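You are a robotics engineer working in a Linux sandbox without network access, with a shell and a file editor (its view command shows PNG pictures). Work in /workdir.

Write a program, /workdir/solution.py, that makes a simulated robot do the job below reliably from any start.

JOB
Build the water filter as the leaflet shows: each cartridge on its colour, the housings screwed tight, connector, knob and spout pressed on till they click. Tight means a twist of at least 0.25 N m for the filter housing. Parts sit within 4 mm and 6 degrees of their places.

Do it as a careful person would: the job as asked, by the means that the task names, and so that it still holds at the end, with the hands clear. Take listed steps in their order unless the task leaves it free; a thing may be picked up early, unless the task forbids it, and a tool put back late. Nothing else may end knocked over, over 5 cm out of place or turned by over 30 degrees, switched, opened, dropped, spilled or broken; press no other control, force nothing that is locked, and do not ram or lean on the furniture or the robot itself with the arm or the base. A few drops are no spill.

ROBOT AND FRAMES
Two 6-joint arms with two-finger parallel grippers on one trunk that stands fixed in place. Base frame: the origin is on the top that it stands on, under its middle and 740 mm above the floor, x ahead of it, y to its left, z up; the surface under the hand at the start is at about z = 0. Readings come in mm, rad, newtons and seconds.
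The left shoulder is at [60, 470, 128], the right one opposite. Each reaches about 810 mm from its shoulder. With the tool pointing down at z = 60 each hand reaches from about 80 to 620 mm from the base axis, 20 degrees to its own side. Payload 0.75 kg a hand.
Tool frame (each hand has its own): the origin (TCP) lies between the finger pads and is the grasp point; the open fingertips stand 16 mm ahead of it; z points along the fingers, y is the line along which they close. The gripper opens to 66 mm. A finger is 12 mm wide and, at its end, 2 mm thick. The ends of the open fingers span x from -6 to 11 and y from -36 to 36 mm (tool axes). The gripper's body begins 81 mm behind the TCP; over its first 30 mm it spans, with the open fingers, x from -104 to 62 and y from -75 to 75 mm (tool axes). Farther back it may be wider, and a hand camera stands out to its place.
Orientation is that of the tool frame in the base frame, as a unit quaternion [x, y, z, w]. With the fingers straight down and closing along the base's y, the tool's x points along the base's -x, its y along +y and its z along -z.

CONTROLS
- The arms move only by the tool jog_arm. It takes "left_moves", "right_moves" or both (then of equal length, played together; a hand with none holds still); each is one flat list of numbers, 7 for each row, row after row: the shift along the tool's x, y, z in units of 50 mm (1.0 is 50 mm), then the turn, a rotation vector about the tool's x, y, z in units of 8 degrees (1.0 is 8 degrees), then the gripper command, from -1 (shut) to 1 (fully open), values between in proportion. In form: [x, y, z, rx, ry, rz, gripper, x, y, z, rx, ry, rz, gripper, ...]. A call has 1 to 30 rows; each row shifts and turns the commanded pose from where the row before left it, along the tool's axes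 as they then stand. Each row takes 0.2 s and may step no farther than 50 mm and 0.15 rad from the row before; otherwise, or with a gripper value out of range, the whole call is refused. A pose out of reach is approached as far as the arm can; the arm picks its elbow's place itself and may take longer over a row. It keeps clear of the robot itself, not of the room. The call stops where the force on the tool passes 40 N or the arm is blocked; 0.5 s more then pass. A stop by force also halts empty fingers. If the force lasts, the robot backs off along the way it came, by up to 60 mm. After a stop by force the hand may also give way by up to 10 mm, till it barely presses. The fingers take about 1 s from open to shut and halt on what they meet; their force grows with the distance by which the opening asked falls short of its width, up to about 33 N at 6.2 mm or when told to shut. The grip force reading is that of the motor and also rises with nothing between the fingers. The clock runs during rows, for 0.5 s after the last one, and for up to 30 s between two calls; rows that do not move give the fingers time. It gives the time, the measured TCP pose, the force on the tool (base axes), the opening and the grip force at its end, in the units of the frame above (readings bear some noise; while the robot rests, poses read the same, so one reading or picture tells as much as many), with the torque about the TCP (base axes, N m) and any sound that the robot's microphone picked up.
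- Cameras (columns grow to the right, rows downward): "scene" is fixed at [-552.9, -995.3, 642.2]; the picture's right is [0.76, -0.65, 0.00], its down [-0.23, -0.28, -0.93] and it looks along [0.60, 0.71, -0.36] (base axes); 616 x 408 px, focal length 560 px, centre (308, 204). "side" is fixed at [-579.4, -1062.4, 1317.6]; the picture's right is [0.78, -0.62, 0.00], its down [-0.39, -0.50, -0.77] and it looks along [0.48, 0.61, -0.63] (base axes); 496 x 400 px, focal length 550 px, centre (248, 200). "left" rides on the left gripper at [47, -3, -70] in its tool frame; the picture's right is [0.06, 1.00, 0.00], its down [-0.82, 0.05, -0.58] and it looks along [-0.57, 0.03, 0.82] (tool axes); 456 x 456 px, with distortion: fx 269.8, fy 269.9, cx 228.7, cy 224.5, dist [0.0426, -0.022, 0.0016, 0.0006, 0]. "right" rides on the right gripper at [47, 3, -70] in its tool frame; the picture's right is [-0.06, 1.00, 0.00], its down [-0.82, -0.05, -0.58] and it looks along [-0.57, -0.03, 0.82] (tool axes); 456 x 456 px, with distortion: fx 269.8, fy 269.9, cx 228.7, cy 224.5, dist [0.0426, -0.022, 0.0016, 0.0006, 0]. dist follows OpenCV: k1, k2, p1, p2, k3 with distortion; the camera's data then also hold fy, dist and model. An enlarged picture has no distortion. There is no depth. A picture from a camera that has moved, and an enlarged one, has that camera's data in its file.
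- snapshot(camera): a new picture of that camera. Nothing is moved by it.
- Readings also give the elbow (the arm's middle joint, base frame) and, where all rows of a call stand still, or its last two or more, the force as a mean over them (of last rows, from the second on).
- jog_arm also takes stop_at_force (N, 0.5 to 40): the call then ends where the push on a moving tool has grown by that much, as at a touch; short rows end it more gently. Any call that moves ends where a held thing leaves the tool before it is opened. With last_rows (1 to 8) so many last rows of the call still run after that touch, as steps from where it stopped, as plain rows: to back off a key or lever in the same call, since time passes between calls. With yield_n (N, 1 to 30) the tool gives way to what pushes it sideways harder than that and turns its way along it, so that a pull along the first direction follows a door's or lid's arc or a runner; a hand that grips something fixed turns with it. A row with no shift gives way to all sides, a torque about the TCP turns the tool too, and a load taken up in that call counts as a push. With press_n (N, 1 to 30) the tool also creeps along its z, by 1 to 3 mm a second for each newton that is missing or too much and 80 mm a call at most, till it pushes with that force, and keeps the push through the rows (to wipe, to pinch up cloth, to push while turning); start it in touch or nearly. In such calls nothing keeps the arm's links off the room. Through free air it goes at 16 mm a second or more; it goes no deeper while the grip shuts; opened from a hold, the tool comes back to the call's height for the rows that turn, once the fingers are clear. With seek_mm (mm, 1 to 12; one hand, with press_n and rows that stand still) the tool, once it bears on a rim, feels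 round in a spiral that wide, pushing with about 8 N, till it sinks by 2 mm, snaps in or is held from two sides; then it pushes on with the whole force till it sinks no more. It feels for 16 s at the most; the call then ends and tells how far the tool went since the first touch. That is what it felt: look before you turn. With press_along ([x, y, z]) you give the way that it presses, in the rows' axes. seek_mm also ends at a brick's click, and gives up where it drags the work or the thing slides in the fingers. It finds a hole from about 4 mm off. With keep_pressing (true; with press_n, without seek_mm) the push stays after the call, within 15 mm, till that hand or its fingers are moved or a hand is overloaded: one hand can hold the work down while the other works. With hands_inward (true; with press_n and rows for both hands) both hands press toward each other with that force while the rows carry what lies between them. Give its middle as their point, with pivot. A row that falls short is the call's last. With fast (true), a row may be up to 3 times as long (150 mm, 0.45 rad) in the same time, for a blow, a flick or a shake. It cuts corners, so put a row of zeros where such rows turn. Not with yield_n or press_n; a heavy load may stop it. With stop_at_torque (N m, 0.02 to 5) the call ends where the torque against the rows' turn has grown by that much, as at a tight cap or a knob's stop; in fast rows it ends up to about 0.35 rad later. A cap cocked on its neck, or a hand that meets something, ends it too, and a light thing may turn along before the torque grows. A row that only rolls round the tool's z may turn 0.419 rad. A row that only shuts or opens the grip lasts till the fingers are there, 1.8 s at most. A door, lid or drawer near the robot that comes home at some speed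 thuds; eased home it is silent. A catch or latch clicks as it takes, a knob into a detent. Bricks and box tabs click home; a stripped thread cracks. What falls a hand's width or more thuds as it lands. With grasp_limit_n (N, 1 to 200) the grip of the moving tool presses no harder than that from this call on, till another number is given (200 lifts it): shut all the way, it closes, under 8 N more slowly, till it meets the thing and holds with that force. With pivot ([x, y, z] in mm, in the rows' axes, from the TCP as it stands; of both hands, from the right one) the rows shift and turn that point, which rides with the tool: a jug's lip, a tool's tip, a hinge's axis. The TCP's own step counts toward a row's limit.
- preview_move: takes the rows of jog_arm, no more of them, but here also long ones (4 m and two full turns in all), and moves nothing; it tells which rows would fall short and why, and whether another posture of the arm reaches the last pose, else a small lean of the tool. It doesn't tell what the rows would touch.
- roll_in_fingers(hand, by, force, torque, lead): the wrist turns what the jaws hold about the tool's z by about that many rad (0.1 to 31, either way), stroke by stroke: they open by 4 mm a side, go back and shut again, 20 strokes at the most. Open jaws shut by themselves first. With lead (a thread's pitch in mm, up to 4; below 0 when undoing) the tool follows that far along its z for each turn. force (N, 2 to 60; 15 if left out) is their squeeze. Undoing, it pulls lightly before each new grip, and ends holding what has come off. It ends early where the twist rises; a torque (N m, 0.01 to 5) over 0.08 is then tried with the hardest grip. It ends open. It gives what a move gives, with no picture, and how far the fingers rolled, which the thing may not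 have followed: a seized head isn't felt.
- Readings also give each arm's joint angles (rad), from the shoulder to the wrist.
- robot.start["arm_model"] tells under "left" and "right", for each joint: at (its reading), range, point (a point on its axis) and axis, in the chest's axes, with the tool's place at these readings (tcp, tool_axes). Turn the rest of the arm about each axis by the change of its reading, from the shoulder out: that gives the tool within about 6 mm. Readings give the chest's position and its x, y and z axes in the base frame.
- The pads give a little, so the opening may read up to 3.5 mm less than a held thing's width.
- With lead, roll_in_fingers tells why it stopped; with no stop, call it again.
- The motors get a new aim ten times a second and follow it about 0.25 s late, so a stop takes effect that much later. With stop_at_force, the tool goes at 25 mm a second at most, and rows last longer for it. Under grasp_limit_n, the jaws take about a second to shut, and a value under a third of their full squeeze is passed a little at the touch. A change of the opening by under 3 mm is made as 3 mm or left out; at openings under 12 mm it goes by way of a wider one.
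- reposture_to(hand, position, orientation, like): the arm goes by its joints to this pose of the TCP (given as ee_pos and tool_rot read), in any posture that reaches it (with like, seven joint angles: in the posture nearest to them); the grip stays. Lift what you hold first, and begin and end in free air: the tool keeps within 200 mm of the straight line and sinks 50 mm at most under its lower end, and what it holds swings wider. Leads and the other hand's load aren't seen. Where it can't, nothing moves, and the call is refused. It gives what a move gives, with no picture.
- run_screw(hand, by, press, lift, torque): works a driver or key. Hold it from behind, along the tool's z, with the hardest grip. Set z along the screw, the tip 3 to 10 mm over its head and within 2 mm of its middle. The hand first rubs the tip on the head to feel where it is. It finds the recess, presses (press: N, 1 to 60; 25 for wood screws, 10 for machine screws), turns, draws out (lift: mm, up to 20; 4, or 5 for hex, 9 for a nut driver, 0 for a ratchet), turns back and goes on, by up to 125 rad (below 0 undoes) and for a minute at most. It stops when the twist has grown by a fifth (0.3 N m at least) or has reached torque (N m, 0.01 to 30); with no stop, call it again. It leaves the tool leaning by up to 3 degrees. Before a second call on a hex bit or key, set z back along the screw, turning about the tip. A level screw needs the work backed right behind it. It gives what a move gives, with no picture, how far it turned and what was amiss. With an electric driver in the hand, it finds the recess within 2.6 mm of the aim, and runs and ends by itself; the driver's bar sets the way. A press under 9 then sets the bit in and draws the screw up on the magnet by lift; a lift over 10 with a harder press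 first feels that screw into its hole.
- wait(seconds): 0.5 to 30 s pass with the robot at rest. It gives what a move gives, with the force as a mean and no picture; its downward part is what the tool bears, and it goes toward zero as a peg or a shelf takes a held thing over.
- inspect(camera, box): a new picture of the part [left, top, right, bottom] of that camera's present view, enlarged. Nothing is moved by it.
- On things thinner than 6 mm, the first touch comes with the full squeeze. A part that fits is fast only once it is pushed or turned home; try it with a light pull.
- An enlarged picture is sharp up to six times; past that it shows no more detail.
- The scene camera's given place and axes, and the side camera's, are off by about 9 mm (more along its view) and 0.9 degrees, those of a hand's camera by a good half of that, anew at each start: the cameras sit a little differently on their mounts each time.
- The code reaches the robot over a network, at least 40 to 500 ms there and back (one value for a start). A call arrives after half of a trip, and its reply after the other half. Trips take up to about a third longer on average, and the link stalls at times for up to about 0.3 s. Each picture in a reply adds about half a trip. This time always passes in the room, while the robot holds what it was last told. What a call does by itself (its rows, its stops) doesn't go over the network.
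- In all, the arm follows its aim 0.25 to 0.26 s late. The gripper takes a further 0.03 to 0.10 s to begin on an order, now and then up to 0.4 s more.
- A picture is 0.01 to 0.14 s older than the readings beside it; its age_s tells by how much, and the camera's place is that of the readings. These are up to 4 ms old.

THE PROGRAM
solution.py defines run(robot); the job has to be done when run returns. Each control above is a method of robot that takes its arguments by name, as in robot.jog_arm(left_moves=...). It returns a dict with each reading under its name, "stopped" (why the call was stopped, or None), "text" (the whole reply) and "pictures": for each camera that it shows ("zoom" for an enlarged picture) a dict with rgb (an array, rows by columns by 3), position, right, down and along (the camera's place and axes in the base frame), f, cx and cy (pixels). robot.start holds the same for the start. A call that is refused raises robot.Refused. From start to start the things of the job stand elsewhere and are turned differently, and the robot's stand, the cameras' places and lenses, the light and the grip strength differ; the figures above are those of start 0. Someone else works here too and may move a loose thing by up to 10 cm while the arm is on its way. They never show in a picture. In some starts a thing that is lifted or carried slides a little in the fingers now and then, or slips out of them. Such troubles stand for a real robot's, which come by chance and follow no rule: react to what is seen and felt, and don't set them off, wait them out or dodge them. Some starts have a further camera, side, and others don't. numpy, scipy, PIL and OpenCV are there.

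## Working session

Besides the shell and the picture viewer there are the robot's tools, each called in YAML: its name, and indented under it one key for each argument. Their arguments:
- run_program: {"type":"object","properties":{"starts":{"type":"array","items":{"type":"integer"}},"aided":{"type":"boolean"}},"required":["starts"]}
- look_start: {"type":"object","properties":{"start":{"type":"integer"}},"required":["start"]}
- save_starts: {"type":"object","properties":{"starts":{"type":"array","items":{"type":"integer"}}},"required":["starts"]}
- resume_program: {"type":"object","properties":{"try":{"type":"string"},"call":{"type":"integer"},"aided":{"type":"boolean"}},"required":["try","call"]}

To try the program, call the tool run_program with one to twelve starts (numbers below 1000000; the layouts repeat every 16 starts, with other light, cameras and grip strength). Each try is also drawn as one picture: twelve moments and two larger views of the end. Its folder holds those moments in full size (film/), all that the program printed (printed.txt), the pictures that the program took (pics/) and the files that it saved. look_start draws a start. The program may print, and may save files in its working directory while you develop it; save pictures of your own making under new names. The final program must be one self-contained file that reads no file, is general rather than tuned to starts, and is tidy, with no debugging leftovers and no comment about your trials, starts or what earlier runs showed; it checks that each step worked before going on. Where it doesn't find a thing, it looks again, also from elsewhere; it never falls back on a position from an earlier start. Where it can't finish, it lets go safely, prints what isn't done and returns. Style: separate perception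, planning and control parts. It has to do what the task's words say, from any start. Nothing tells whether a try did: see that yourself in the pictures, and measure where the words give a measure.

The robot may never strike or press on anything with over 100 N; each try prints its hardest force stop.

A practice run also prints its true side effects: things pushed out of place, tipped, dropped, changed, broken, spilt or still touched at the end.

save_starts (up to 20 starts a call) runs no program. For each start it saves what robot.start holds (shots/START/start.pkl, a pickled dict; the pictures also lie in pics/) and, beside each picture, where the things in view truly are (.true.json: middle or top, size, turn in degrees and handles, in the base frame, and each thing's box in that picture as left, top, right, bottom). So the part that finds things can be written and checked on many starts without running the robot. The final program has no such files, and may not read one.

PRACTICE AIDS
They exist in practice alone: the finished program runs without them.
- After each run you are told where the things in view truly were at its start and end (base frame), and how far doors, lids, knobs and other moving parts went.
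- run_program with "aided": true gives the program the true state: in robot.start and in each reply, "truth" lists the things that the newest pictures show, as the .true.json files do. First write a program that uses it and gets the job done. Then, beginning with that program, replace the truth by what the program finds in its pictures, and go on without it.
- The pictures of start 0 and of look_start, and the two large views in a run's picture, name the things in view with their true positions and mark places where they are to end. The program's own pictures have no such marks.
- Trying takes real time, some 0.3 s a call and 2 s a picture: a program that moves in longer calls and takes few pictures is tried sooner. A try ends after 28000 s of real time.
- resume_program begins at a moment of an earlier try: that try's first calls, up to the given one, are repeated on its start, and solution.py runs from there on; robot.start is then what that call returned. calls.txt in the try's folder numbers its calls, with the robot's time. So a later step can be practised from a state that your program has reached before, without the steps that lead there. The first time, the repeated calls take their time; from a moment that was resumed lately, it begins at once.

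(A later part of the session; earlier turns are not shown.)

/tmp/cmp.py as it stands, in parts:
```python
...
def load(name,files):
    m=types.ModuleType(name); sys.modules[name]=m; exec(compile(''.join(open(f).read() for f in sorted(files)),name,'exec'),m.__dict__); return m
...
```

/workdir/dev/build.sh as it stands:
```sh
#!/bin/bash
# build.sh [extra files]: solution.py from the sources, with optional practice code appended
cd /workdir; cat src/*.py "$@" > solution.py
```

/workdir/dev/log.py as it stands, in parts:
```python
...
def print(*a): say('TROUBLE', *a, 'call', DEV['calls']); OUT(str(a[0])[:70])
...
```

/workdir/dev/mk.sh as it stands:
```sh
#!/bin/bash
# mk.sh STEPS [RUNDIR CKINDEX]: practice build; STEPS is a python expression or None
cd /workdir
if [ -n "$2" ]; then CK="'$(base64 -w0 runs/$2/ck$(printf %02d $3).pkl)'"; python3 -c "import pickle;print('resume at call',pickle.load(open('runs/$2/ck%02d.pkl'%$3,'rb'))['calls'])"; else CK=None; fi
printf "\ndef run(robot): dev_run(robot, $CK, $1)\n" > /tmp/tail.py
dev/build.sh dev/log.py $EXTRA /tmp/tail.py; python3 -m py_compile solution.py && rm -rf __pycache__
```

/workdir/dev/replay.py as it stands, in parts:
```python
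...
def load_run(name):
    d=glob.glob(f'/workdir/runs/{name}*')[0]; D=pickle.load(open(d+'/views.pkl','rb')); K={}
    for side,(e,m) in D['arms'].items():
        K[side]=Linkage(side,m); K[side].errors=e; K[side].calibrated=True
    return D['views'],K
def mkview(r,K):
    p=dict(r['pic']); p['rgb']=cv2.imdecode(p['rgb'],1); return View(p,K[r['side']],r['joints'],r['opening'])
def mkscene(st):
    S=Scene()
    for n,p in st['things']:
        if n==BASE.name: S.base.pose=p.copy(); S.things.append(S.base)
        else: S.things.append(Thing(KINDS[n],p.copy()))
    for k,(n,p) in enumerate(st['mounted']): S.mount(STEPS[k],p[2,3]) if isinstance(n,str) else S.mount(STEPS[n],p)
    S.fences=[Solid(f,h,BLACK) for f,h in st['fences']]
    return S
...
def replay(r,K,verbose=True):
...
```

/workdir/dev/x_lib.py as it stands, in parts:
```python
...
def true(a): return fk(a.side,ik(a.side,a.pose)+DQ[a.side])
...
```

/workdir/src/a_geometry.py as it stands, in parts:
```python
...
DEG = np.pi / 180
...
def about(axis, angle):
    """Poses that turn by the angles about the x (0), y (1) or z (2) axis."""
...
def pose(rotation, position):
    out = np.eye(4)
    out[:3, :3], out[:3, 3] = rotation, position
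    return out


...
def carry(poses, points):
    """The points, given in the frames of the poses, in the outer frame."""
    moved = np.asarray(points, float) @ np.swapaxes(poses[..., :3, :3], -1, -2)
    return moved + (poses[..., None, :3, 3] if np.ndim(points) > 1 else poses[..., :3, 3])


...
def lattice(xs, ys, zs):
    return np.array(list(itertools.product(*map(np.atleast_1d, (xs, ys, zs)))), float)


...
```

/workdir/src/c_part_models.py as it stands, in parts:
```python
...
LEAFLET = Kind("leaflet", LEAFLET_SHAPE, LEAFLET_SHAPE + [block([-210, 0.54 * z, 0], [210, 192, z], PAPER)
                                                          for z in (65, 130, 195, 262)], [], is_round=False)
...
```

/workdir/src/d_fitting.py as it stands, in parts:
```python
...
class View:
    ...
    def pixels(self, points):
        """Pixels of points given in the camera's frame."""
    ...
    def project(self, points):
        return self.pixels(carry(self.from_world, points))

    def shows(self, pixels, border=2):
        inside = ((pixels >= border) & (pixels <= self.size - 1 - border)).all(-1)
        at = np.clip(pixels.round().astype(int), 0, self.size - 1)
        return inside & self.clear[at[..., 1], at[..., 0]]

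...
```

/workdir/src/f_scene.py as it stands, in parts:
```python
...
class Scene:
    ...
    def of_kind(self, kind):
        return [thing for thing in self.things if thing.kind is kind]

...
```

run_program:
  starts: [111,122,123,124,112,113,114,115,116,117,118,120]
  aided: false

```text
start 111: the program ran to its end; ended at 1800 s after 1170 calls; force stops 0; side effects: none; picture: runs/063_start111/film.png
truly, at the start (base frame, mm): filter base middle [183.0, 61.0, 29.0], turned 92.0 degrees; sealing ring middle [195.0, 366.0, 17.0], turned -100.0 degrees; sediment cartridge middle [343.0, 201.0, 48.0], turned -149.0 degrees; sealing ring middle [283.0, 350.0, 17.0], turned -100.0 degrees; carbon cartridge middle [545.0, 422.0, 48.0], turned 83.0 degrees; sealing ring middle [372.0, 334.0, 17.0], turned -100.0 degrees; mineral cartridge middle [379.0, 127.0, 48.0], turned 124.0 degrees; filter housing middle [53.0, -208.0, 28.0], turned -158.0 degrees; filter housing middle [273.0, -271.0, 28.0], turned -36.0 degrees; filter housing middle [96.0, -317.0, 28.0], turned -19.0 degrees; hose connector middle [495.0, -215.0, 10.0], turned 145.0 degrees; flow knob middle [331.0, -115.0, 11.0], turned 158.0 degrees; filter spout middle [422.0, -285.0, 85.0], turned -39.0 degrees; spout holder middle [400.0, -249.0, 13.0], turned -99.0 degrees; ribbed board middle [283.0, 350.0, 7.0], turned -100.0 degrees; filter leaflet middle [602.0, 128.0, 133.0], turned -92.0 degrees
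truly, at the end (base frame, mm): filter base middle [183.0, 61.0, 29.0], turned 91.0 degrees; sealing ring middle [181.0, 126.0, 37.0], turned -94.0 degrees; sediment cartridge middle [185.0, -43.0, 82.0], turned 122.0 degrees; sealing ring middle [186.0, -43.0, 37.0], turned 171.0 degrees; carbon cartridge middle [184.0, 40.0, 82.0], turned 39.0 degrees; sealing ring middle [185.0, 40.0, 37.0], turned -66.0 degrees; mineral cartridge middle [182.0, 126.0, 82.0], turned -156.0 degrees; filter housing middle [186.0, -44.0, 90.0], turned -81.0 degrees; filter housing middle [184.0, 41.0, 90.0], turned -21.0 degrees; filter housing middle [182.0, 126.0, 90.0], turned -77.0 degrees; hose connector middle [188.0, -106.0, 61.0], turned 20.0 degrees; flow knob middle [204.0, 197.0, 51.0], turned 87.0 degrees; filter spout middle [191.0, 223.0, 116.0], turned 92.0 degrees; blue cross handle middle [265.0, -605.0, 14.0], turned -30.0 degrees; valve shroud middle [370.0, -595.0, 14.0], turned -90.0 degrees; red cross handle middle [265.0, -505.0, 14.0], turned -70.0 degrees
sealing ring: the fingers met something on their way
hose connector: it can't be made out from close by
The filter is built.

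start 122: the program ran to its end; ended at 1377 s after 1128 calls; force stops 0; side effects: none; picture: runs/063_start122/film.png
truly, at the start (base frame, mm): filter base middle [283.0, 106.0, 29.0], turned -85.0 degrees; sealing ring middle [251.0, 359.0, 17.0], turned -92.0 degrees; sediment cartridge middle [306.0, 529.0, 48.0], turned 147.0 degrees; sealing ring middle [341.0, 356.0, 17.0], turned -92.0 degrees; carbon cartridge middle [586.0, 433.0, 48.0], turned -3.0 degrees; sealing ring middle [431.0, 353.0, 17.0], turned -92.0 degrees; mineral cartridge middle [66.0, 217.0, 48.0], turned -164.0 degrees; filter housing middle [274.0, -211.0, 28.0], turned 100.0 degrees; filter housing middle [450.0, -45.0, 28.0], turned -145.0 degrees; filter housing middle [447.0, 68.0, 28.0], turned 100.0 degrees; hose connector middle [178.0, -82.0, 10.0], turned 112.0 degrees; flow knob middle [87.0, -191.0, 11.0], turned 26.0 degrees; filter spout middle [491.0, -248.0, 85.0], turned -24.0 degrees; ribbed board middle [341.0, 356.0, 7.0], turned -92.0 degrees; spout holder middle [461.0, -219.0, 13.0], turned -84.0 degrees; filter leaflet middle [609.0, 100.0, 133.0], turned -90.0 degrees
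truly, at the end (base frame, mm): filter base middle [282.0, 106.0, 29.0], turned -86.0 degrees; sealing ring middle [286.0, 41.0, 37.0], turned -46.0 degrees; sediment cartridge middle [275.0, 210.0, 82.0], turned 106.0 degrees; sealing ring middle [276.0, 212.0, 37.0], turned -35.0 degrees; carbon cartridge middle [280.0, 126.0, 82.0], turned 2.0 degrees; sealing ring middle [280.0, 126.0, 37.0], turned -60.0 degrees; mineral cartridge middle [286.0, 41.0, 82.0], turned -144.0 degrees; filter housing middle [275.0, 211.0, 90.0], turned 26.0 degrees; filter housing middle [286.0, 41.0, 90.0], turned -107.0 degrees; filter housing middle [280.0, 126.0, 90.0], turned 177.0 degrees; hose connector middle [271.0, 273.0, 61.0], turned -156.0 degrees; flow knob middle [267.0, -30.0, 51.0], turned -14.0 degrees; filter spout middle [281.0, -56.0, 116.0], turned -85.0 degrees; blue cross handle middle [265.0, -555.0, 14.0], turned -30.0 degrees; valve shroud middle [370.0, -545.0, 14.0], turned -90.0 degrees; red cross handle middle [265.0, -455.0, 14.0], turned -70.0 degrees
hose connector: it can't be made out from close by
The filter is built.

start 123: the program ran to its end; ended at 1652 s after 1195 calls; force stops 0; side effects: none; picture: runs/063_start123/film.png
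truly, at the start (base frame, mm): filter base middle [372.0, 157.0, 29.0], turned 80.0 degrees; sealing ring middle [232.0, 420.0, 17.0], turned -94.0 degrees; sediment cartridge middle [524.0, 460.0, 48.0], turned -3.0 degrees; sealing ring middle [321.0, 413.0, 17.0], turned -94.0 degrees; carbon cartridge middle [243.0, 506.0, 48.0], turned -24.0 degrees; sealing ring middle [411.0, 407.0, 17.0], turned -94.0 degrees; mineral cartridge middle [171.0, 609.0, 48.0], turned -3.0 degrees; filter housing middle [206.0, -228.0, 28.0], turned -13.0 degrees; filter housing middle [208.0, -90.0, 28.0], turned 121.0 degrees; filter housing middle [332.0, -118.0, 28.0], turned 147.0 degrees; hose connector middle [137.0, -266.0, 10.0], turned -141.0 degrees; flow knob middle [177.0, 118.0, 11.0], turned 31.0 degrees; filter spout middle [403.0, -296.0, 85.0], turned -33.0 degrees; valve shroud middle [370.0, -495.0, 14.0], turned -90.0 degrees; valve shroud middle [370.0, -400.0, 14.0], turned -90.0 degrees; blue cross handle middle [265.0, -505.0, 14.0], turned -30.0 degrees
truly, at the end (base frame, mm): filter base middle [370.0, 157.0, 29.0], turned 80.0 degrees; sealing ring middle [351.0, 53.0, 37.0], turned 132.0 degrees; sediment cartridge middle [351.0, 54.0, 82.0], turned -103.0 degrees; sealing ring middle [381.0, 221.0, 37.0], turned 73.0 degrees; carbon cartridge middle [367.0, 138.0, 82.0], turned -5.0 degrees; sealing ring middle [366.0, 137.0, 37.0], turned 118.0 degrees; mineral cartridge middle [382.0, 221.0, 82.0], turned 2.0 degrees; filter housing middle [351.0, 54.0, 90.0], turned -77.0 degrees; filter housing middle [366.0, 138.0, 90.0], turned 163.0 degrees; filter housing middle [381.0, 221.0, 90.0], turned 57.0 degrees; hose connector middle [340.0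, -7.0, 61.0], turned -89.0 degrees; flow knob middle [418.0, 286.0, 51.0], turned -54.0 degrees; filter spout middle [410.0, 315.0, 116.0], turned 80.0 degrees; blue cross handle middle [265.0, -505.0, 14.0], turned -30.0 degrees; valve shroud middle [370.0, -495.0, 14.0], turned -90.0 degrees; ribbed board middle [318.0, 414.0, 7.0], turned -94.0 degrees
The filter is built.

start 124: the program ran to its end; ended at 1550 s after 1194 calls; force stops 0; side effects: none; picture: runs/063_start124/film.png
truly, at the start (base frame, mm): filter base middle [127.0, 200.0, 29.0], turned 23.0 degrees; sealing ring middle [279.0, 456.0, 17.0], turned -92.0 degrees; sediment cartridge middle [444.0, 588.0, 48.0], turned 143.0 degrees; sealing ring middle [369.0, 453.0, 17.0], turned -92.0 degrees; carbon cartridge middle [195.0, 539.0, 48.0], turned -59.0 degrees; sealing ring middle [459.0, 449.0, 17.0], turned -92.0 degrees; mineral cartridge middle [182.0, 399.0, 48.0], turned 154.0 degrees; filter housing middle [201.0, -14.0, 51.0], turned -76.0 degrees; filter housing middle [517.0, -124.0, 28.0], turned 83.0 degrees; filter housing middle [393.0, 116.0, 28.0], turned -176.0 degrees; hose connector middle [160.0, -58.0, 10.0], turned 21.0 degrees; flow knob middle [92.0, 29.0, 11.0], turned 36.0 degrees; filter spout middle [355.0, -88.0, 85.0], turned -41.0 degrees; valve shroud middle [320.0, -445.0, 14.0], turned -90.0 degrees; valve shroud middle [320.0, -350.0, 14.0], turned -90.0 degrees; blue cross handle middle [215.0, -455.0, 14.0], turned -30.0 degrees
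truly, at the end (base frame, mm): filter base middle [125.0, 204.0, 29.0], turned 22.0 degrees; sealing ring middle [185.0, 227.0, 37.0], turned 155.0 degrees; sediment cartridge middle [28.0, 165.0, 82.0], turned -30.0 degrees; sealing ring middle [28.0, 165.0, 37.0], turned -50.0 degrees; carbon cartridge middle [107.0, 196.0, 82.0], turned 174.0 degrees; sealing ring middle [107.0, 195.0, 37.0], turned 110.0 degrees; mineral cartridge middle [185.0, 229.0, 82.0], turned -124.0 degrees; filter housing middle [107.0, 196.0, 90.0], turned -61.0 degrees; filter housing middle [185.0, 228.0, 90.0], turned 25.0 degrees; filter housing middle [28.0, 164.0, 90.0], turned 16.0 degrees; hose connector middle [-29.0, 141.0, 62.0], turned -80.0 degrees; flow knob middle [259.0, 232.0, 51.0], turned 170.0 degrees; filter spout middle [279.0, 254.0, 116.0], turned 21.0 degrees; blue cross handle middle [215.0, -455.0, 14.0], turned -30.0 degrees; valve shroud middle [320.0, -445.0, 14.0], turned -90.0 degrees; ribbed board middle [364.0, 453.0, 7.0], turned -92.0 degrees
flow knob: it can't be made out from close by
The filter is built.

start 112: the program ran to its end; ended at 1385 s after 1254 calls; force stops 0; side effects: none; picture: runs/063_start112/film.png
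truly, at the start (base frame, mm): filter base middle [147.0, 206.0, 29.0], turned 28.0 degrees; sealing ring middle [269.0, 399.0, 17.0], turned -91.0 degrees; sediment cartridge middle [238.0, 536.0, 48.0], turned 106.0 degrees; sealing ring middle [359.0, 397.0, 17.0], turned -91.0 degrees; carbon cartridge middle [190.0, 375.0, 48.0], turned -101.0 degrees; sealing ring middle [449.0, 395.0, 17.0], turned -91.0 degrees; mineral cartridge middle [499.0, 523.0, 48.0], turned 85.0 degrees; filter housing middle [141.0, -276.0, 28.0], turned 56.0 degrees; filter housing middle [233.0, 10.0, 28.0], turned 174.0 degrees; filter housing middle [308.0, -140.0, 28.0], turned 174.0 degrees; hose connector middle [466.0, 70.0, 10.0], turned 80.0 degrees; flow knob middle [130.0, -153.0, 11.0], turned -31.0 degrees; filter spout middle [430.0, -269.0, 85.0], turned -19.0 degrees; valve shroud middle [370.0, -495.0, 14.0], turned -90.0 degrees; valve shroud middle [370.0, -400.0, 14.0], turned -90.0 degrees; blue cross handle middle [265.0, -505.0, 14.0], turned -30.0 degrees
truly, at the end (base frame, mm): filter base middle [146.0, 208.0, 29.0], turned 28.0 degrees; sealing ring middle [203.0, 240.0, 37.0], turned 93.0 degrees; sediment cartridge middle [54.0, 158.0, 82.0], turned -61.0 degrees; sealing ring middle [54.0, 158.0, 37.0], turned -81.0 degrees; carbon cartridge middle [128.0, 199.0, 82.0], turned -104.0 degrees; sealing ring middle [129.0, 199.0, 37.0], turned -65.0 degrees; mineral cartridge middle [203.0, 238.0, 82.0], turned -51.0 degrees; filter housing middle [203.0, 239.0, 90.0], turned 171.0 degrees; filter housing middle [128.0, 199.0, 90.0], turned -68.0 degrees; filter housing middle [53.0, 159.0, 90.0], turned -68.0 degrees; hose connector middle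 [-1.0, 129.0, 62.0], turned -9.0 degrees; flow knob middle [276.0, 250.0, 51.0], turned -124.0 degrees; filter spout middle [294.0, 274.0, 116.0], turned 27.0 degrees; blue cross handle middle [265.0, -505.0, 14.0], turned -30.0 degrees; valve shroud middle [370.0, -495.0, 14.0], turned -90.0 degrees; red cross handle middle [265.0, -405.0, 14.0], turned -70.0 degrees
The filter is built.

start 113: the program ran to its end; ended at 1779 s after 1033 calls; force stops 0; side effects: none; picture: runs/063_start113/film.png
truly, at the start (base frame, mm): filter base middle [295.0, -50.0, 29.0], turned -90.0 degrees; sealing ring middle [171.0, 287.0, 17.0], turned -105.0 degrees; sediment cartridge middle [437.0, 168.0, 48.0], turned 62.0 degrees; sealing ring middle [258.0, 264.0, 17.0], turned -105.0 degrees; carbon cartridge middle [199.0, 411.0, 48.0], turned -20.0 degrees; sealing ring middle [345.0, 240.0, 17.0], turned -105.0 degrees; mineral cartridge middle [162.0, 17.0, 48.0], turned 79.0 degrees; filter housing middle [411.0, -209.0, 28.0], turned 127.0 degrees; filter housing middle [101.0, -170.0, 28.0], turned 165.0 degrees; filter housing middle [513.0, -409.0, 28.0], turned -176.0 degrees; hose connector middle [260.0, -320.0, 10.0], turned 161.0 degrees; flow knob middle [155.0, -328.0, 11.0], turned 45.0 degrees; filter spout middle [385.0, -392.0, 85.0], turned -25.0 degrees; spout holder middle [355.0, -362.0, 13.0], turned -85.0 degrees; filter leaflet middle [589.0, 6.0, 133.0], turned -90.0 degrees; ribbed board middle [258.0, 264.0, 7.0], turned -105.0 degrees
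truly, at the end (base frame, mm): filter base middle [291.0, -52.0, 29.0], turned -90.0 degrees; sealing ring middle [291.0, -118.0, 37.0], turned 90.0 degrees; sediment cartridge middle [290.0, 53.0, 82.0], turned -28.0 degrees; sealing ring middle [290.0, 53.0, 37.0], turned -177.0 degrees; carbon cartridge middle [290.0, -31.0, 82.0], turned -75.0 degrees; sealing ring middle [290.0, -31.0, 37.0], turned 60.0 degrees; mineral cartridge middle [291.0, -117.0, 82.0], turned -50.0 degrees; filter housing middle [290.0, 53.0, 90.0], turned 171.0 degrees; filter housing middle [291.0, -32.0, 90.0], turned -174.0 degrees; filter housing middle [292.0, -117.0, 90.0], turned -53.0 degrees; hose connector middle [290.0, 116.0, 61.0], turned -25.0 degrees; flow knob middle [268.0, -187.0, 51.0], turned -120.0 degrees; filter spout middle [281.0, -214.0, 116.0], turned -89.0 degrees; red cross handle middle [265.0, -605.0, 14.0], turned -70.0 degrees; blue cross handle middle [265.0, -705.0, 14.0], turned -30.0 degrees; valve shroud middle [370.0, -600.0, 14.0], turned -90.0 degrees
The filter is built.

start 114: the program ran to its end; ended at 1282 s after 1077 calls; force stops 0; side effects: none; picture: runs/063_start114/film.png
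truly, at the start (base frame, mm): filter base middle [305.0, 135.0, 29.0], turned -91.0 degrees; sealing ring middle [254.0, 406.0, 17.0], turned -91.0 degrees; sediment cartridge middle [433.0, 301.0, 48.0], turned 149.0 degrees; sealing ring middle [344.0, 404.0, 17.0], turned -91.0 degrees; carbon cartridge middle [136.0, 337.0, 48.0], turned -63.0 degrees; sealing ring middle [434.0, 403.0, 17.0], turned -91.0 degrees; mineral cartridge middle [295.0, 511.0, 48.0], turned 149.0 degrees; filter housing middle [90.0, -292.0, 28.0], turned -5.0 degrees; filter housing middle [252.0, -118.0, 28.0], turned 179.0 degrees; filter housing middle [441.0, 133.0, 28.0], turned 58.0 degrees; hose connector middle [456.0, -20.0, 10.0], turned 131.0 degrees; flow knob middle [114.0, -72.0, 11.0], turned -108.0 degrees; filter spout middle [356.0, -307.0, 85.0], turned -37.0 degrees; ribbed board middle [344.0, 404.0, 7.0], turned -91.0 degrees; spout holder middle [333.0, -273.0, 13.0], turned -96.0 degrees; filter leaflet middle [613.0, 166.0, 133.0], turned -89.0 degrees
truly, at the end (base frame, mm): filter base middle [304.0, 135.0, 29.0], turned -91.0 degrees; sealing ring middle [304.0, 241.0, 37.0], turned -164.0 degrees; sediment cartridge middle [304.0, 240.0, 82.0], turned 83.0 degrees; sealing ring middle [303.0, 70.0, 37.0], turned -121.0 degrees; carbon cartridge middle [304.0, 156.0, 82.0], turned -110.0 degrees; sealing ring middle [305.0, 156.0, 37.0], turned 132.0 degrees; mineral cartridge middle [303.0, 71.0, 82.0], turned 43.0 degrees; filter housing middle [303.0, 70.0, 90.0], turned -157.0 degrees; filter housing middle [305.0, 240.0, 90.0], turned 28.0 degrees; filter housing middle [304.0, 155.0, 90.0], turned 172.0 degrees; hose connector middle [306.0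, 302.0, 61.0], turned 56.0 degrees; flow knob middle [278.0, 0.0, 51.0], turned -80.0 degrees; filter spout middle [288.0, -27.0, 116.0], turned -91.0 degrees; blue cross handle middle [265.0, -505.0, 14.0], turned -30.0 degrees; valve shroud middle [370.0, -495.0, 14.0], turned -90.0 degrees; red cross handle middle [265.0, -405.0, 14.0], turned -70.0 degrees
hose connector: no hand can take it from there to its place
hose connector: it isn't where it was
hose connector: it isn't where it was
The filter is built.

start 115: the program ran to its end; ended at 1414 s after 1121 calls; force stops 0; side effects: none; picture: runs/063_start115/film.png
truly, at the start (base frame, mm): filter base middle [295.0, 50.0, 29.0], turned -90.0 degrees; sealing ring middle [184.0, 354.0, 17.0], turned -93.0 degrees; sediment cartridge middle [458.0, 473.0, 48.0], turned 139.0 degrees; sealing ring middle [274.0, 350.0, 17.0], turned -93.0 degrees; carbon cartridge middle [131.0, 250.0, 48.0], turned 101.0 degrees; sealing ring middle [364.0, 346.0, 17.0], turned -93.0 degrees; mineral cartridge middle [446.0, 275.0, 48.0], turned 49.0 degrees; filter housing middle [234.0, -370.0, 28.0], turned -117.0 degrees; filter housing middle [446.0, -166.0, 28.0], turned 78.0 degrees; filter housing middle [430.0, 106.0, 28.0], turned 121.0 degrees; hose connector middle [209.0, -84.0, 10.0], turned 138.0 degrees; flow knob middle [457.0, -64.0, 11.0], turned -126.0 degrees; filter spout middle [504.0, -368.0, 85.0], turned -41.0 degrees; ribbed board middle [274.0, 350.0, 7.0], turned -93.0 degrees; filter leaflet middle [609.0, 50.0, 133.0], turned -90.0 degrees; spout holder middle [483.0, -333.0, 13.0], turned -100.0 degrees
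truly, at the end (base frame, mm): filter base middle [293.0, 49.0, 29.0], turned -90.0 degrees; sealing ring middle [293.0, -17.0, 37.0], turned -20.0 degrees; sediment cartridge middle [294.0, 154.0, 82.0], turned -11.0 degrees; sealing ring middle [293.0, 153.0, 37.0], turned -33.0 degrees; carbon cartridge middle [294.0, 68.0, 82.0], turned 101.0 degrees; sealing ring middle [293.0, 68.0, 37.0], turned -61.0 degrees; mineral cartridge middle [293.0, -17.0, 82.0], turned -75.0 degrees; filter housing middle [293.0, -16.0, 90.0], turned -67.0 degrees; filter housing middle [293.0, 154.0, 90.0], turned -10.0 degrees; filter housing middle [293.0, 69.0, 90.0], turned 173.0 degrees; hose connector middle [293.0, 216.0, 61.0], turned 75.0 degrees; flow knob middle [269.0, -86.0, 51.0], turned 85.0 degrees; filter spout middle [282.0, -114.0, 116.0], turned -89.0 degrees; blue cross handle middle [265.0, -605.0, 14.0], turned -30.0 degrees; red cross handle middle [265.0, -505.0, 14.0], turned -70.0 degrees; valve shroud middle [370.0, -595.0, 14.0], turned -90.0 degrees
mineral cartridge: it doesn't go into its place
The filter is built.

start 116: the program ran to its end; ended at 1585 s after 1246 calls; force stops 0; side effects: none; picture: runs/063_start116/film.png
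truly, at the start (base frame, mm): filter base middle [229.0, 16.0, 29.0], turned -92.0 degrees; sealing ring middle [139.0, 297.0, 17.0], turned -90.0 degrees; sediment cartridge middle [286.0, 429.0, 48.0], turned -148.0 degrees; sealing ring middle [229.0, 296.0, 17.0], turned -90.0 degrees; carbon cartridge middle [373.0, 195.0, 48.0], turned 48.0 degrees; sealing ring middle [319.0, 295.0, 17.0], turned -90.0 degrees; mineral cartridge middle [347.0, 105.0, 48.0], turned 16.0 degrees; filter housing middle [227.0, -268.0, 28.0], turned -24.0 degrees; filter housing middle [243.0, -390.0, 28.0], turned 167.0 degrees; filter housing middle [79.0, -208.0, 28.0], turned 142.0 degrees; hose connector middle [325.0, -49.0, 10.0], turned -135.0 degrees; flow knob middle [324.0, -129.0, 11.0], turned -109.0 degrees; filter spout middle [421.0, -422.0, 85.0], turned -45.0 degrees; filter leaflet middle [559.0, -51.0, 133.0], turned -92.0 degrees; ribbed board middle [229.0, 296.0, 7.0], turned -90.0 degrees; spout holder middle [403.0, -385.0, 13.0], turned -105.0 degrees
truly, at the end (base frame, mm): filter base middle [229.0, 15.0, 29.0], turned -92.0 degrees; sealing ring middle [231.0, 120.0, 37.0], turned -92.0 degrees; sediment cartridge middle [232.0, 120.0, 82.0], turned -150.0 degrees; sealing ring middle [229.0, 35.0, 37.0], turned -62.0 degrees; carbon cartridge middle [229.0, 35.0, 82.0], turned -14.0 degrees; sealing ring middle [227.0, -50.0, 37.0], turned 177.0 degrees; mineral cartridge middle [226.0, -50.0, 82.0], turned -71.0 degrees; filter housing middle [229.0, 35.0, 90.0], turned -99.0 degrees; filter housing middle [226.0, -50.0, 90.0], turned -159.0 degrees; filter housing middle [232.0, 120.0, 90.0], turned -77.0 degrees; hose connector middle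 [235.0, 182.0, 61.0], turned 69.0 degrees; flow knob middle [200.0, -119.0, 51.0], turned -65.0 degrees; filter spout middle [211.0, -147.0, 116.0], turned -92.0 degrees; blue cross handle middle [215.0, -655.0, 14.0], turned -30.0 degrees; valve shroud middle [320.0, -645.0, 14.0], turned -90.0 degrees; red cross handle middle [215.0, -555.0, 14.0], turned -70.0 degrees
filter housing: the right arm stopped: stopped in row 1 (right hand): the held thing left the tool; the commanded pose is now the measured one
The filter is built.

start 117: the program ran to its end; ended at 2149 s after 1539 calls; force stops 0; side effects: none; picture: runs/063_start117/film.png
truly, at the start (base frame, mm): filter base middle [238.0, 85.0, 29.0], turned 48.0 degrees; sealing ring middle [262.0, 341.0, 17.0], turned -98.0 degrees; sediment cartridge middle [210.0, 469.0, 48.0], turned 15.0 degrees; sealing ring middle [351.0, 328.0, 17.0], turned -98.0 degrees; carbon cartridge middle [460.0, 81.0, 48.0], turned 82.0 degrees; sealing ring middle [440.0, 315.0, 17.0], turned -98.0 degrees; mineral cartridge middle [148.0, 316.0, 48.0], turned 38.0 degrees; filter housing middle [247.0, -386.0, 28.0], turned -150.0 degrees; filter housing middle [384.0, -185.0, 28.0], turned 20.0 degrees; filter housing middle [189.0, -168.0, 28.0], turned -96.0 degrees; hose connector middle [460.0, -311.0, 10.0], turned -59.0 degrees; flow knob middle [468.0, -381.0, 11.0], turned -42.0 degrees; filter spout middle [322.0, -324.0, 85.0], turned -30.0 degrees; spout holder middle [295.0, -292.0, 13.0], turned -89.0 degrees; filter leaflet middle [611.0, 47.0, 133.0], turned -91.0 degrees; ribbed board middle [351.0, 328.0, 7.0], turned -98.0 degrees
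truly, at the end (base frame, mm): filter base middle [238.0, 85.0, 29.0], turned 48.0 degrees; sealing ring middle [225.0, 71.0, 37.0], turned 114.0 degrees; sediment cartridge middle [167.0, 6.0, 82.0], turned 34.0 degrees; sealing ring middle [281.0, 133.0, 37.0], turned 97.0 degrees; carbon cartridge middle [224.0, 70.0, 82.0], turned 9.0 degrees; sealing ring middle [168.0, 6.0, 37.0], turned -52.0 degrees; mineral cartridge middle [282.0, 133.0, 82.0], turned -34.0 degrees; filter housing middle [168.0, 7.0, 90.0], turned -29.0 degrees; filter housing middle [281.0, 134.0, 90.0], turned -78.0 degrees; filter housing middle [224.0, 70.0, 90.0], turned -46.0 degrees; hose connector middle [126.0, -39.0, 61.0], turned -58.0 degrees; flow knob middle [346.0, 170.0, 51.0], turned -84.0 degrees; filter spout middle [353.0, 197.0, 116.0], turned 46.0 degrees; blue cross handle middle [265.0, -605.0, 14.0], turned -30.0 degrees; red cross handle middle [265.0, -505.0, 14.0], turned -70.0 degrees; valve shroud middle [370.0, -595.0, 14.0], turned -90.0 degrees
filter spout: it doesn't go into its place
The filter is built.

start 118: the program ran to its end; ended at 1342 s after 1136 calls; force stops 0; side effects: none; picture: runs/063_start118/film.png
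truly, at the start (base frame, mm): filter base middle [312.0, 49.0, 29.0], turned -94.0 degrees; sealing ring middle [269.0, 300.0, 17.0], turned -90.0 degrees; sediment cartridge middle [180.0, 370.0, 48.0], turned -119.0 degrees; sealing ring middle [359.0, 299.0, 17.0], turned -90.0 degrees; carbon cartridge middle [306.0, 398.0, 48.0], turned -52.0 degrees; sealing ring middle [449.0, 298.0, 17.0], turned -90.0 degrees; mineral cartridge middle [374.0, 435.0, 48.0], turned 59.0 degrees; filter housing middle [106.0, -252.0, 28.0], turned -17.0 degrees; filter housing middle [141.0, -47.0, 28.0], turned -105.0 degrees; filter housing middle [428.0, -298.0, 28.0], turned 29.0 degrees; hose connector middle [353.0, -232.0, 10.0], turned 2.0 degrees; flow knob middle [431.0, 37.0, 11.0], turned 101.0 degrees; filter spout middle [319.0, -308.0, 85.0], turned -35.0 degrees; spout holder middle [295.0, -274.0, 13.0], turned -95.0 degrees; ribbed board middle [359.0, 299.0, 7.0], turned -90.0 degrees; filter leaflet middle [606.0, 91.0, 133.0], turned -89.0 degrees
truly, at the end (base frame, mm): filter base middle [312.0, 49.0, 29.0], turned -94.0 degrees; sealing ring middle [307.0, -16.0, 37.0], turned -95.0 degrees; sediment cartridge middle [319.0, 154.0, 82.0], turned -139.0 degrees; sealing ring middle [319.0, 154.0, 37.0], turned 62.0 degrees; carbon cartridge middle [314.0, 68.0, 82.0], turned -147.0 degrees; sealing ring middle [313.0, 68.0, 37.0], turned 113.0 degrees; mineral cartridge middle [308.0, -15.0, 82.0], turned -66.0 degrees; filter housing middle [313.0, 69.0, 90.0], turned 169.0 degrees; filter housing middle [308.0, -16.0, 90.0], turned -114.0 degrees; filter housing middle [319.0, 154.0, 90.0], turned -99.0 degrees; hose connector middle [323.0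, 216.0, 61.0], turned 77.0 degrees; flow knob middle [279.0, -84.0, 51.0], turned 68.0 degrees; filter spout middle [290.0, -112.0, 116.0], turned -93.0 degrees; blue cross handle middle [265.0, -605.0, 14.0], turned -30.0 degrees; red cross handle middle [265.0, -505.0, 14.0], turned -70.0 degrees; valve shroud middle [370.0, -595.0, 14.0], turned -90.0 degrees
The filter is built.

start 120: the program ran to its end; ended at 1651 s after 1071 calls; force stops 0; side effects: none; picture: runs/063_start120/film.png
truly, at the start (base frame, mm): filter base middle [275.0, -35.0, 29.0], turned -90.0 degrees; sealing ring middle [315.0, 235.0, 17.0], turned -92.0 degrees; sediment cartridge middle [369.0, 24.0, 48.0], turned -137.0 degrees; sealing ring middle [404.0, 232.0, 17.0], turned -92.0 degrees; carbon cartridge middle [334.0, 339.0, 48.0], turned -42.0 degrees; sealing ring middle [494.0, 230.0, 17.0], turned -92.0 degrees; mineral cartridge middle [462.0, 37.0, 48.0], turned 52.0 degrees; filter housing middle [230.0, -432.0, 28.0], turned 90.0 degrees; filter housing middle [431.0, -211.0, 28.0], turned 156.0 degrees; filter housing middle [428.0, -73.0, 28.0], turned 154.0 degrees; hose connector middle [186.0, -201.0, 10.0], turned -97.0 degrees; flow knob middle [123.0, -238.0, 11.0], turned -83.0 degrees; filter spout middle [478.0, -480.0, 85.0], turned -57.0 degrees; ribbed board middle [404.0, 232.0, 7.0], turned -92.0 degrees; filter leaflet middle [613.0, -38.0, 133.0], turned -91.0 degrees; spout holder middle [468.0, -440.0, 13.0], turned -116.0 degrees
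truly, at the end (base frame, mm): filter base middle [274.0, -37.0, 29.0], turned -89.0 degrees; sealing ring middle [273.0, -18.0, 37.0], turned 92.0 degrees; sediment cartridge middle [272.0, 67.0, 82.0], turned 148.0 degrees; sealing ring middle [274.0, 68.0, 37.0], turned 105.0 degrees; carbon cartridge middle [274.0, -18.0, 82.0], turned 3.0 degrees; sealing ring middle [275.0, -103.0, 37.0], turned 75.0 degrees; mineral cartridge middle [275.0, -103.0, 82.0], turned 128.0 degrees; filter housing middle [275.0, -102.0, 90.0], turned -65.0 degrees; filter housing middle [274.0, -17.0, 90.0], turned -148.0 degrees; filter housing middle [273.0, 68.0, 90.0], turned 22.0 degrees; hose connector middle [272.0, 130.0, 61.0], turned -121.0 degrees; flow knob middle [252.0, -173.0, 51.0], turned -113.0 degrees; filter spout middle [264.0, -199.0, 116.0], turned -89.0 degrees; red cross handle middle [265.0, -605.0, 14.0], turned -70.0 degrees; blue cross handle middle [265.0, -705.0, 14.0], turned -30.0 degrees; valve shroud middle [370.0, -600.0, 14.0], turned -90.0 degrees
The filter is built.
```

```bash
cd /workdir; cp solution.py /tmp/final_063.py; ls runs/063_start116 runs/063_start116/film; cat runs/063_start116/printed.txt; ls /workdir /workdir/start0 /workdir/start0/pics; grep -n -v "jog_arm\|inspect\|snapshot" runs/063_start116/calls.txt | head -30
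```

```text
runs/063_start116:
calls.txt
film
film.png
pics
printed.txt
solution.py

runs/063_start116/film:
00_0s.png
01_37s.png
02_92s.png
03_172s.png
04_243s.png
05_386s.png
06_528s.png
07_826s.png
08_969s.png
09_1137s.png
10_1402s.png
11_1585s.png
filter housing: the right arm stopped: stopped in row 1 (right hand): the held thing left the tool; the commanded pose is now the measured one
The filter is built.
/workdir:
dev
pics
runs
shots
solution.py
src
start0

/workdir/start0:
pics

/workdir/start0/pics:
000_left.json
000_left.png
000_right.json
000_right.png
000_scene.json
000_scene.png
000_side.json
000_side.png
6:6 6.9 s reposture_to
8:8 11.9 s reposture_to
562:562 719.3 s reposture_to
604:604 792.5 s reposture_to
769:769 996.8 s reposture_to
885:885 1150.8 s reposture_to
```

View /workdir/runs/063_start116/film.png

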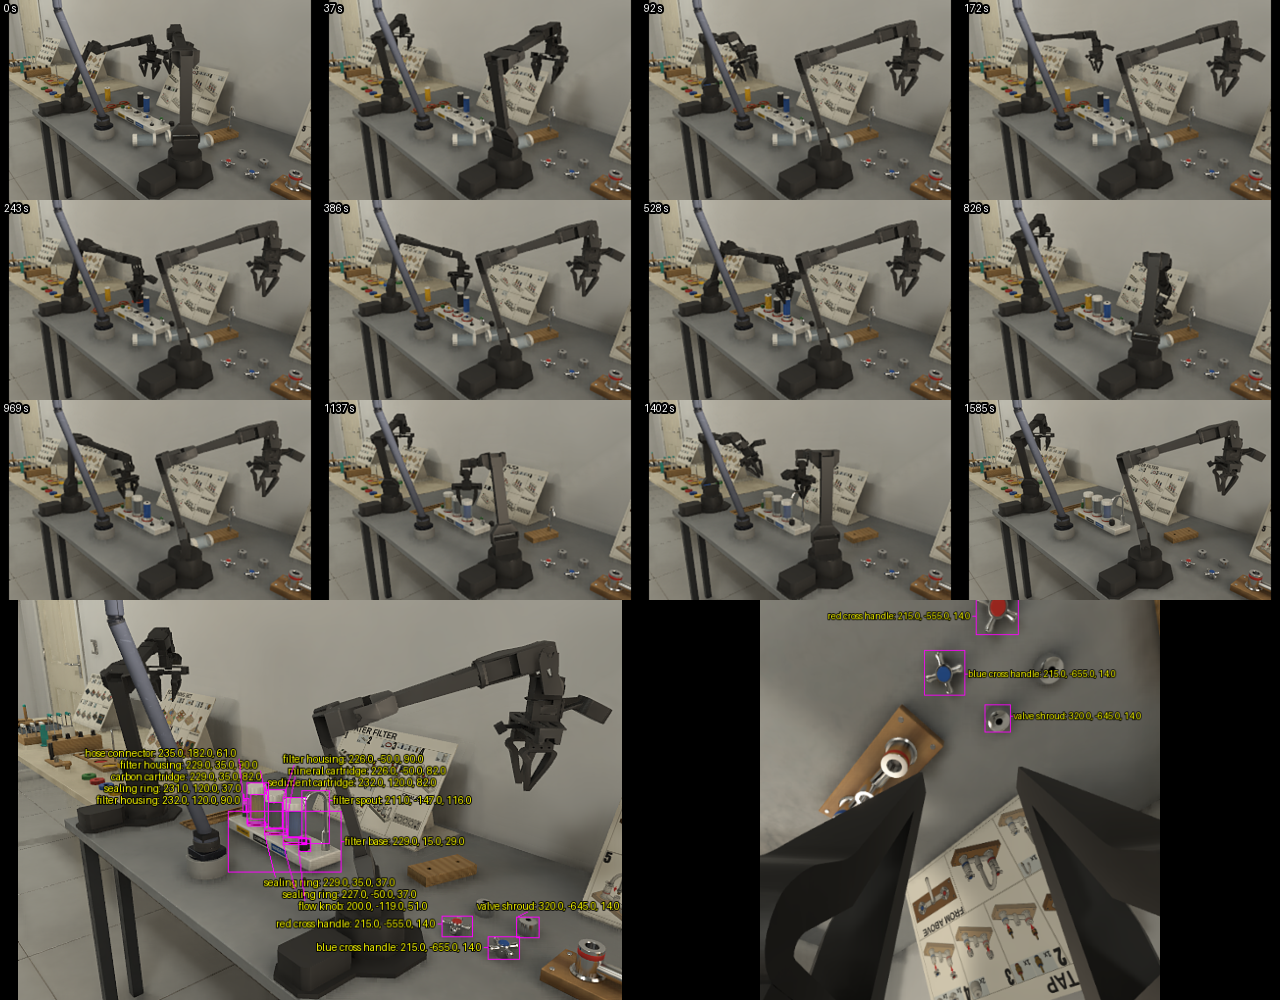

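```bash
cd /workdir; ls pics | head; ls runs | head -12; ls runs/001*/pics runs/002*/pics 2>/dev/null | grep png | head -40; ls /tmp/*.png | head -30; python3 -c "
import json,glob
f=sorted(glob.glob('shots/0/**/*.true.json',recursive=True)); print(f)
d=json.load(open(f[0])); 
for x in (d if isinstance(d,list) else d.get('things',d)): print(x)
" | cut -c1-420 | head -30
```

```text
002_start3
003_start7
004_start3
005_start3
006_start3
007_start19
007_start3
007_start6
008_start3
008_start8
009_start3
010_start8
000_left.png
000_right.png
000_scene.png
000_side.png
/tmp/m.png
/tmp/m0.png
/tmp/m1.png
/tmp/m2.png
/tmp/m8.png
/tmp/m_scene0.png
/tmp/m_scene1.png
/tmp/m_scene2.png
/tmp/m_scene3.png
/tmp/m_side0.png
/tmp/m_side1.png
/tmp/m_side2.png
/tmp/m_side3.png
/tmp/n.png
['shots/0/pics/000_left.true.json', 'shots/0/pics/000_right.true.json', 'shots/0/pics/000_scene.true.json', 'shots/0/pics/000_side.true.json']
{'name': 'filter base', 'centre': [147.0, 206.0, 29.0], 'size': [380.0, 100.0, 58.0], 'yaw': 28.0, 'tilt': 0, 'foot_top_z': [0.0, 58.0], 'box': [-4, -7, 161, 106]}
{'name': 'sealing ring', 'centre': [269.0, 399.0, 17.0], 'size': [59.0, 59.0, 5.0], 'yaw': -91.0, 'tilt': 0, 'foot_top_z': [14.0, 19.0], 'box': [190, 7, 248, 78]}
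{'name': 'sediment cartridge', 'centre': [238.0, 536.0, 48.0], 'size': [36.0, 36.0, 95.0], 'yaw': 106.0, 'tilt': 0, 'foot_top_z': [0.0, 95.0], 'box': [335, -8, 429, 48]}
{'name': 'sealing ring', 'centre': [359.0, 397.0, 17.0], 'size': [59.0, 59.0, 5.0], 'yaw': -91.0, 'tilt': 0, 'foot_top_z': [14.0, 19.0], 'box': [189, 106, 238, 157]}
{'name': 'carbon cartridge', 'centre': [190.0, 375.0, 48.0], 'size': [36.0, 36.0, 95.0], 'yaw': -101.0, 'tilt': 0, 'foot_top_z': [0.0, 95.0]}
{'name': 'sealing ring', 'centre': [449.0, 395.0, 17.0], 'size': [59.0, 59.0, 5.0], 'yaw': -91.0, 'tilt': 0, 'foot_top_z': [14.0, 19.0], 'box': [188, 177, 230, 214]}
{'name': 'mineral cartridge', 'centre': [499.0, 523.0, 48.0], 'size': [36.0, 36.0, 95.0], 'yaw': 85.0, 'tilt': 0, 'foot_top_z': [0.0, 95.0], 'box': [275, 212, 315, 272]}
{'name': 'filter housing', 'centre': [141.0, -276.0, 28.0], 'size': [56.0, 56.0, 102.0], 'yaw': 56.0, 'tilt': 90, 'foot_top_z': [0.0, 56.0]}
{'name': 'filter housing', 'centre': [233.0, 10.0, 28.0], 'size': [56.0, 56.0, 102.0], 'yaw': 174.0, 'tilt': 90, 'foot_top_z': [0.0, 56.0]}
{'name': 'filter housing', 'centre': [308.0, -140.0, 28.0], 'size': [56.0, 56.0, 102.0], 'yaw': 174.0, 'tilt': 90, 'foot_top_z': [0.0, 56.0]}
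{'name': 'hose connector', 'centre': [466.0, 70.0, 10.0], 'size': [19.0, 19.0, 50.0], 'yaw': 80.0, 'tilt': 90, 'foot_top_z': [0.0, 19.0]}
{'name': 'flow knob', 'centre': [130.0, -153.0, 11.0], 'size': [28.0, 28.0, 21.0], 'yaw': -31.0, 'tilt': 0, 'foot_top_z': [0.0, 21.0]}
{'name': 'filter spout', 'centre': [430.0, -269.0, 85.0], 'size': [18.0, 85.0, 159.0], 'yaw': -19.0, 'tilt': 3, 'foot_top_z': [4.0, 167.0]}
{'name': 'valve shroud', 'centre': [370.0, -495.0, 14.0], 'size': [39.0, 39.0, 27.0], 'yaw': -90.0, 'tilt': 0, 'foot_top_z': [0.0, 27.0]}
{'name': 'valve shroud', 'centre': [370.0, -400.0, 14.0], 'size': [39.0, 39.0, 27.0], 'yaw': -90.0, 'tilt': 0, 'foot_top_z': [0.0, 27.0]}
{'name': 'blue cross handle', 'centre': [265.0, -505.0, 14.0], 'size': [57.0, 57.0, 27.0], 'yaw': -30.0, 'tilt': 0, 'foot_top_z': [0.0, 27.0]}
```

```bash
cd /workdir/dev; cat > a_tmp.py <<'E'
exec(open('/workdir/dev/replay.py').read().split("if __name__")[0])
best=[]
for run in sorted(glob.glob('/workdir/runs/059_start*')):
    name=run.split('/')[-1]; st=pickle.load(open(run+'/ck00.pkl','rb')); S=mkscene(st['scene']); Lf=S.of_kind(LEAFLET)
    if not Lf: continue
    R,K=load_run(name); P=Lf[0].pose@about(0,-28*DEG)
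    pts=carry(P,lattice(np.linspace(-205,205,9),0,np.linspace(5,292,7)))
    for i,r in enumerate(R):
        v=mkview(r,K); loc=carry(v.from_world,pts); sh=v.shows(v.pixels(loc))&(loc[:,2]>20)
        px=v.pixels(loc)[sh]
        if sh.mean()>0.6: best.append((sh.mean()**3*cv2.contourArea(cv2.convexHull(px.astype(np.float32))),name,i,v,P))
best.sort(key=lambda b:-b[0]); ims=[]
for sc,name,i,v,P in best[:2]:
    print(name,i,sc); X,Z=np.meshgrid(np.linspace(-215,215,1100),np.linspace(302,-5,780)); px=v.project(carry(P,np.stack([X,0*X,Z],-1).reshape(-1,3))).reshape(780,1100,2)
    ims.append(cv2.remap(v.rgb,px[...,0].astype(np.float32),px[...,1].astype(np.float32),cv2.INTER_CUBIC))
cv2.imwrite('/tmp/m.png',np.vstack(ims)[...,::-1])
E
python3 a_tmp.py; ls ../runs/002_start3/ ../runs/003_start7 ../runs/003_start7/pics | head -60
```

```text
059_start98 96 35435.84938265849
059_start98 12 33079.02560928881
../runs/002_start3/:
pics

../runs/003_start7:
calls.txt
film
film.png
pics
printed.txt
solution.py

../runs/003_start7/pics:
000_left.json
000_left.png
000_right.json
000_right.png
000_scene.json
000_scene.png
000_side.json
000_side.png
001_zoom.json
001_zoom.png
002_zoom.json
002_zoom.png
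003_zoom.json
003_zoom.png
004_zoom.json
004_zoom.png
005_zoom.json
005_zoom.png
006_zoom.json
006_zoom.png
007_zoom.json
007_zoom.png
008_zoom.json
008_zoom.png
```

View /tmp/m.png

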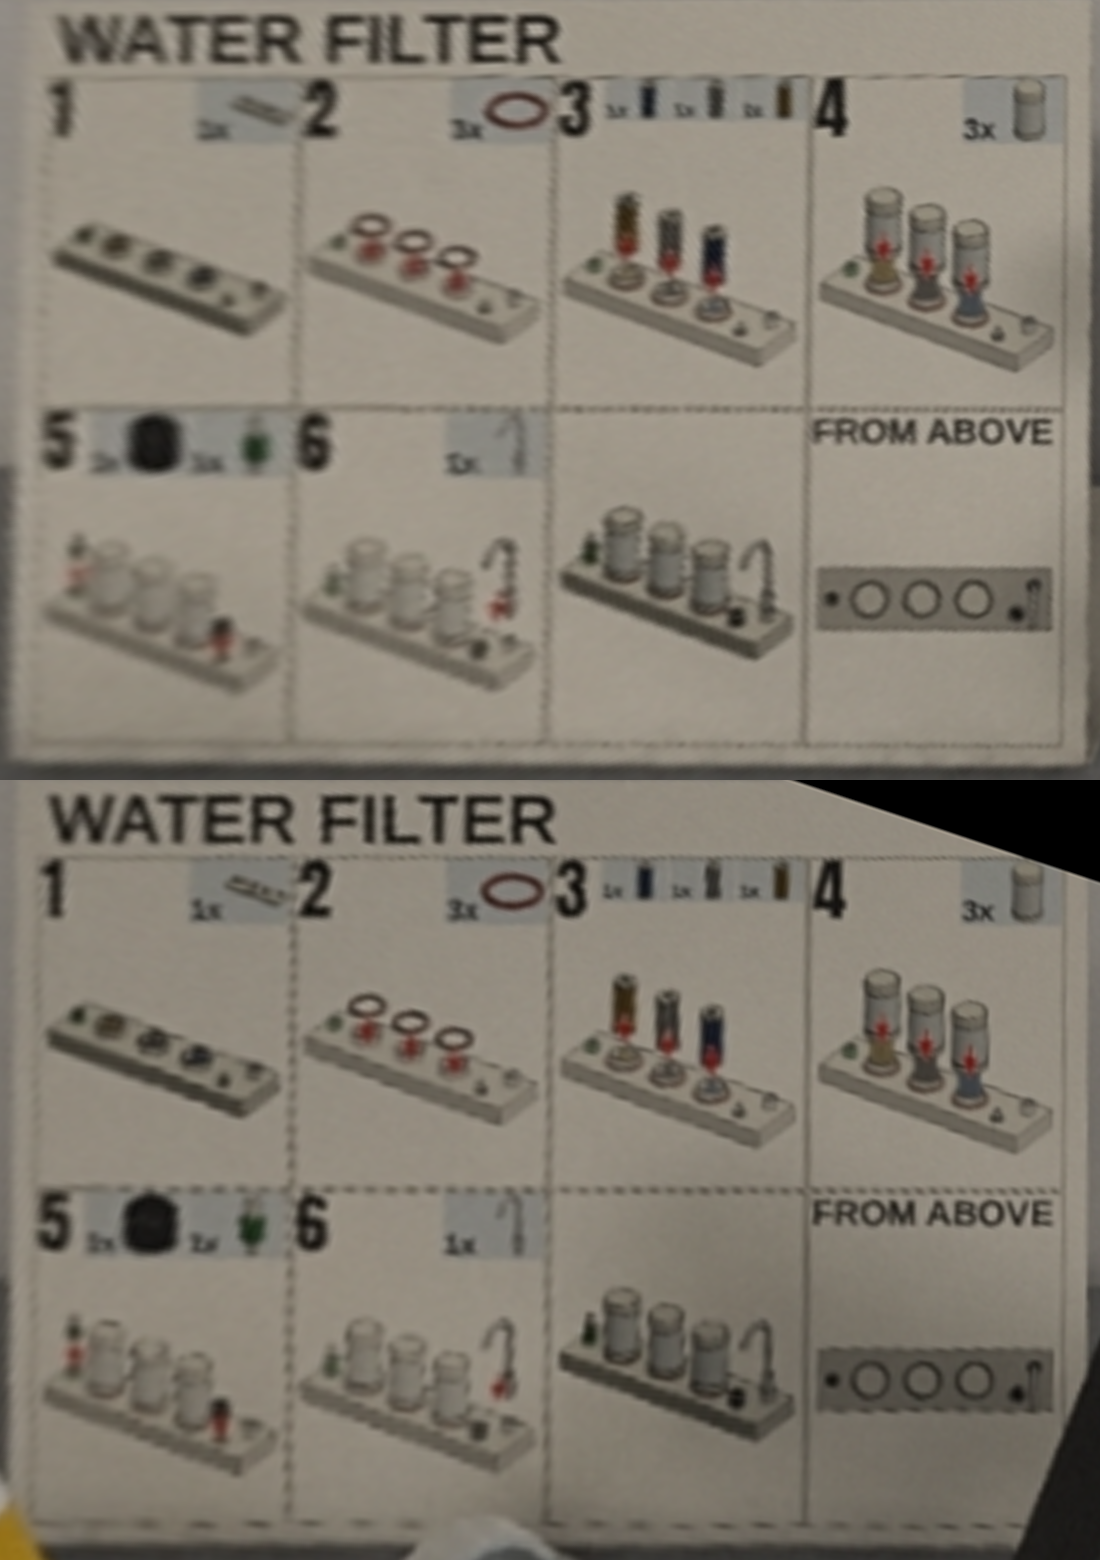

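```bash
cd /workdir; dev/mk.sh None
```

```text
(no output)
```

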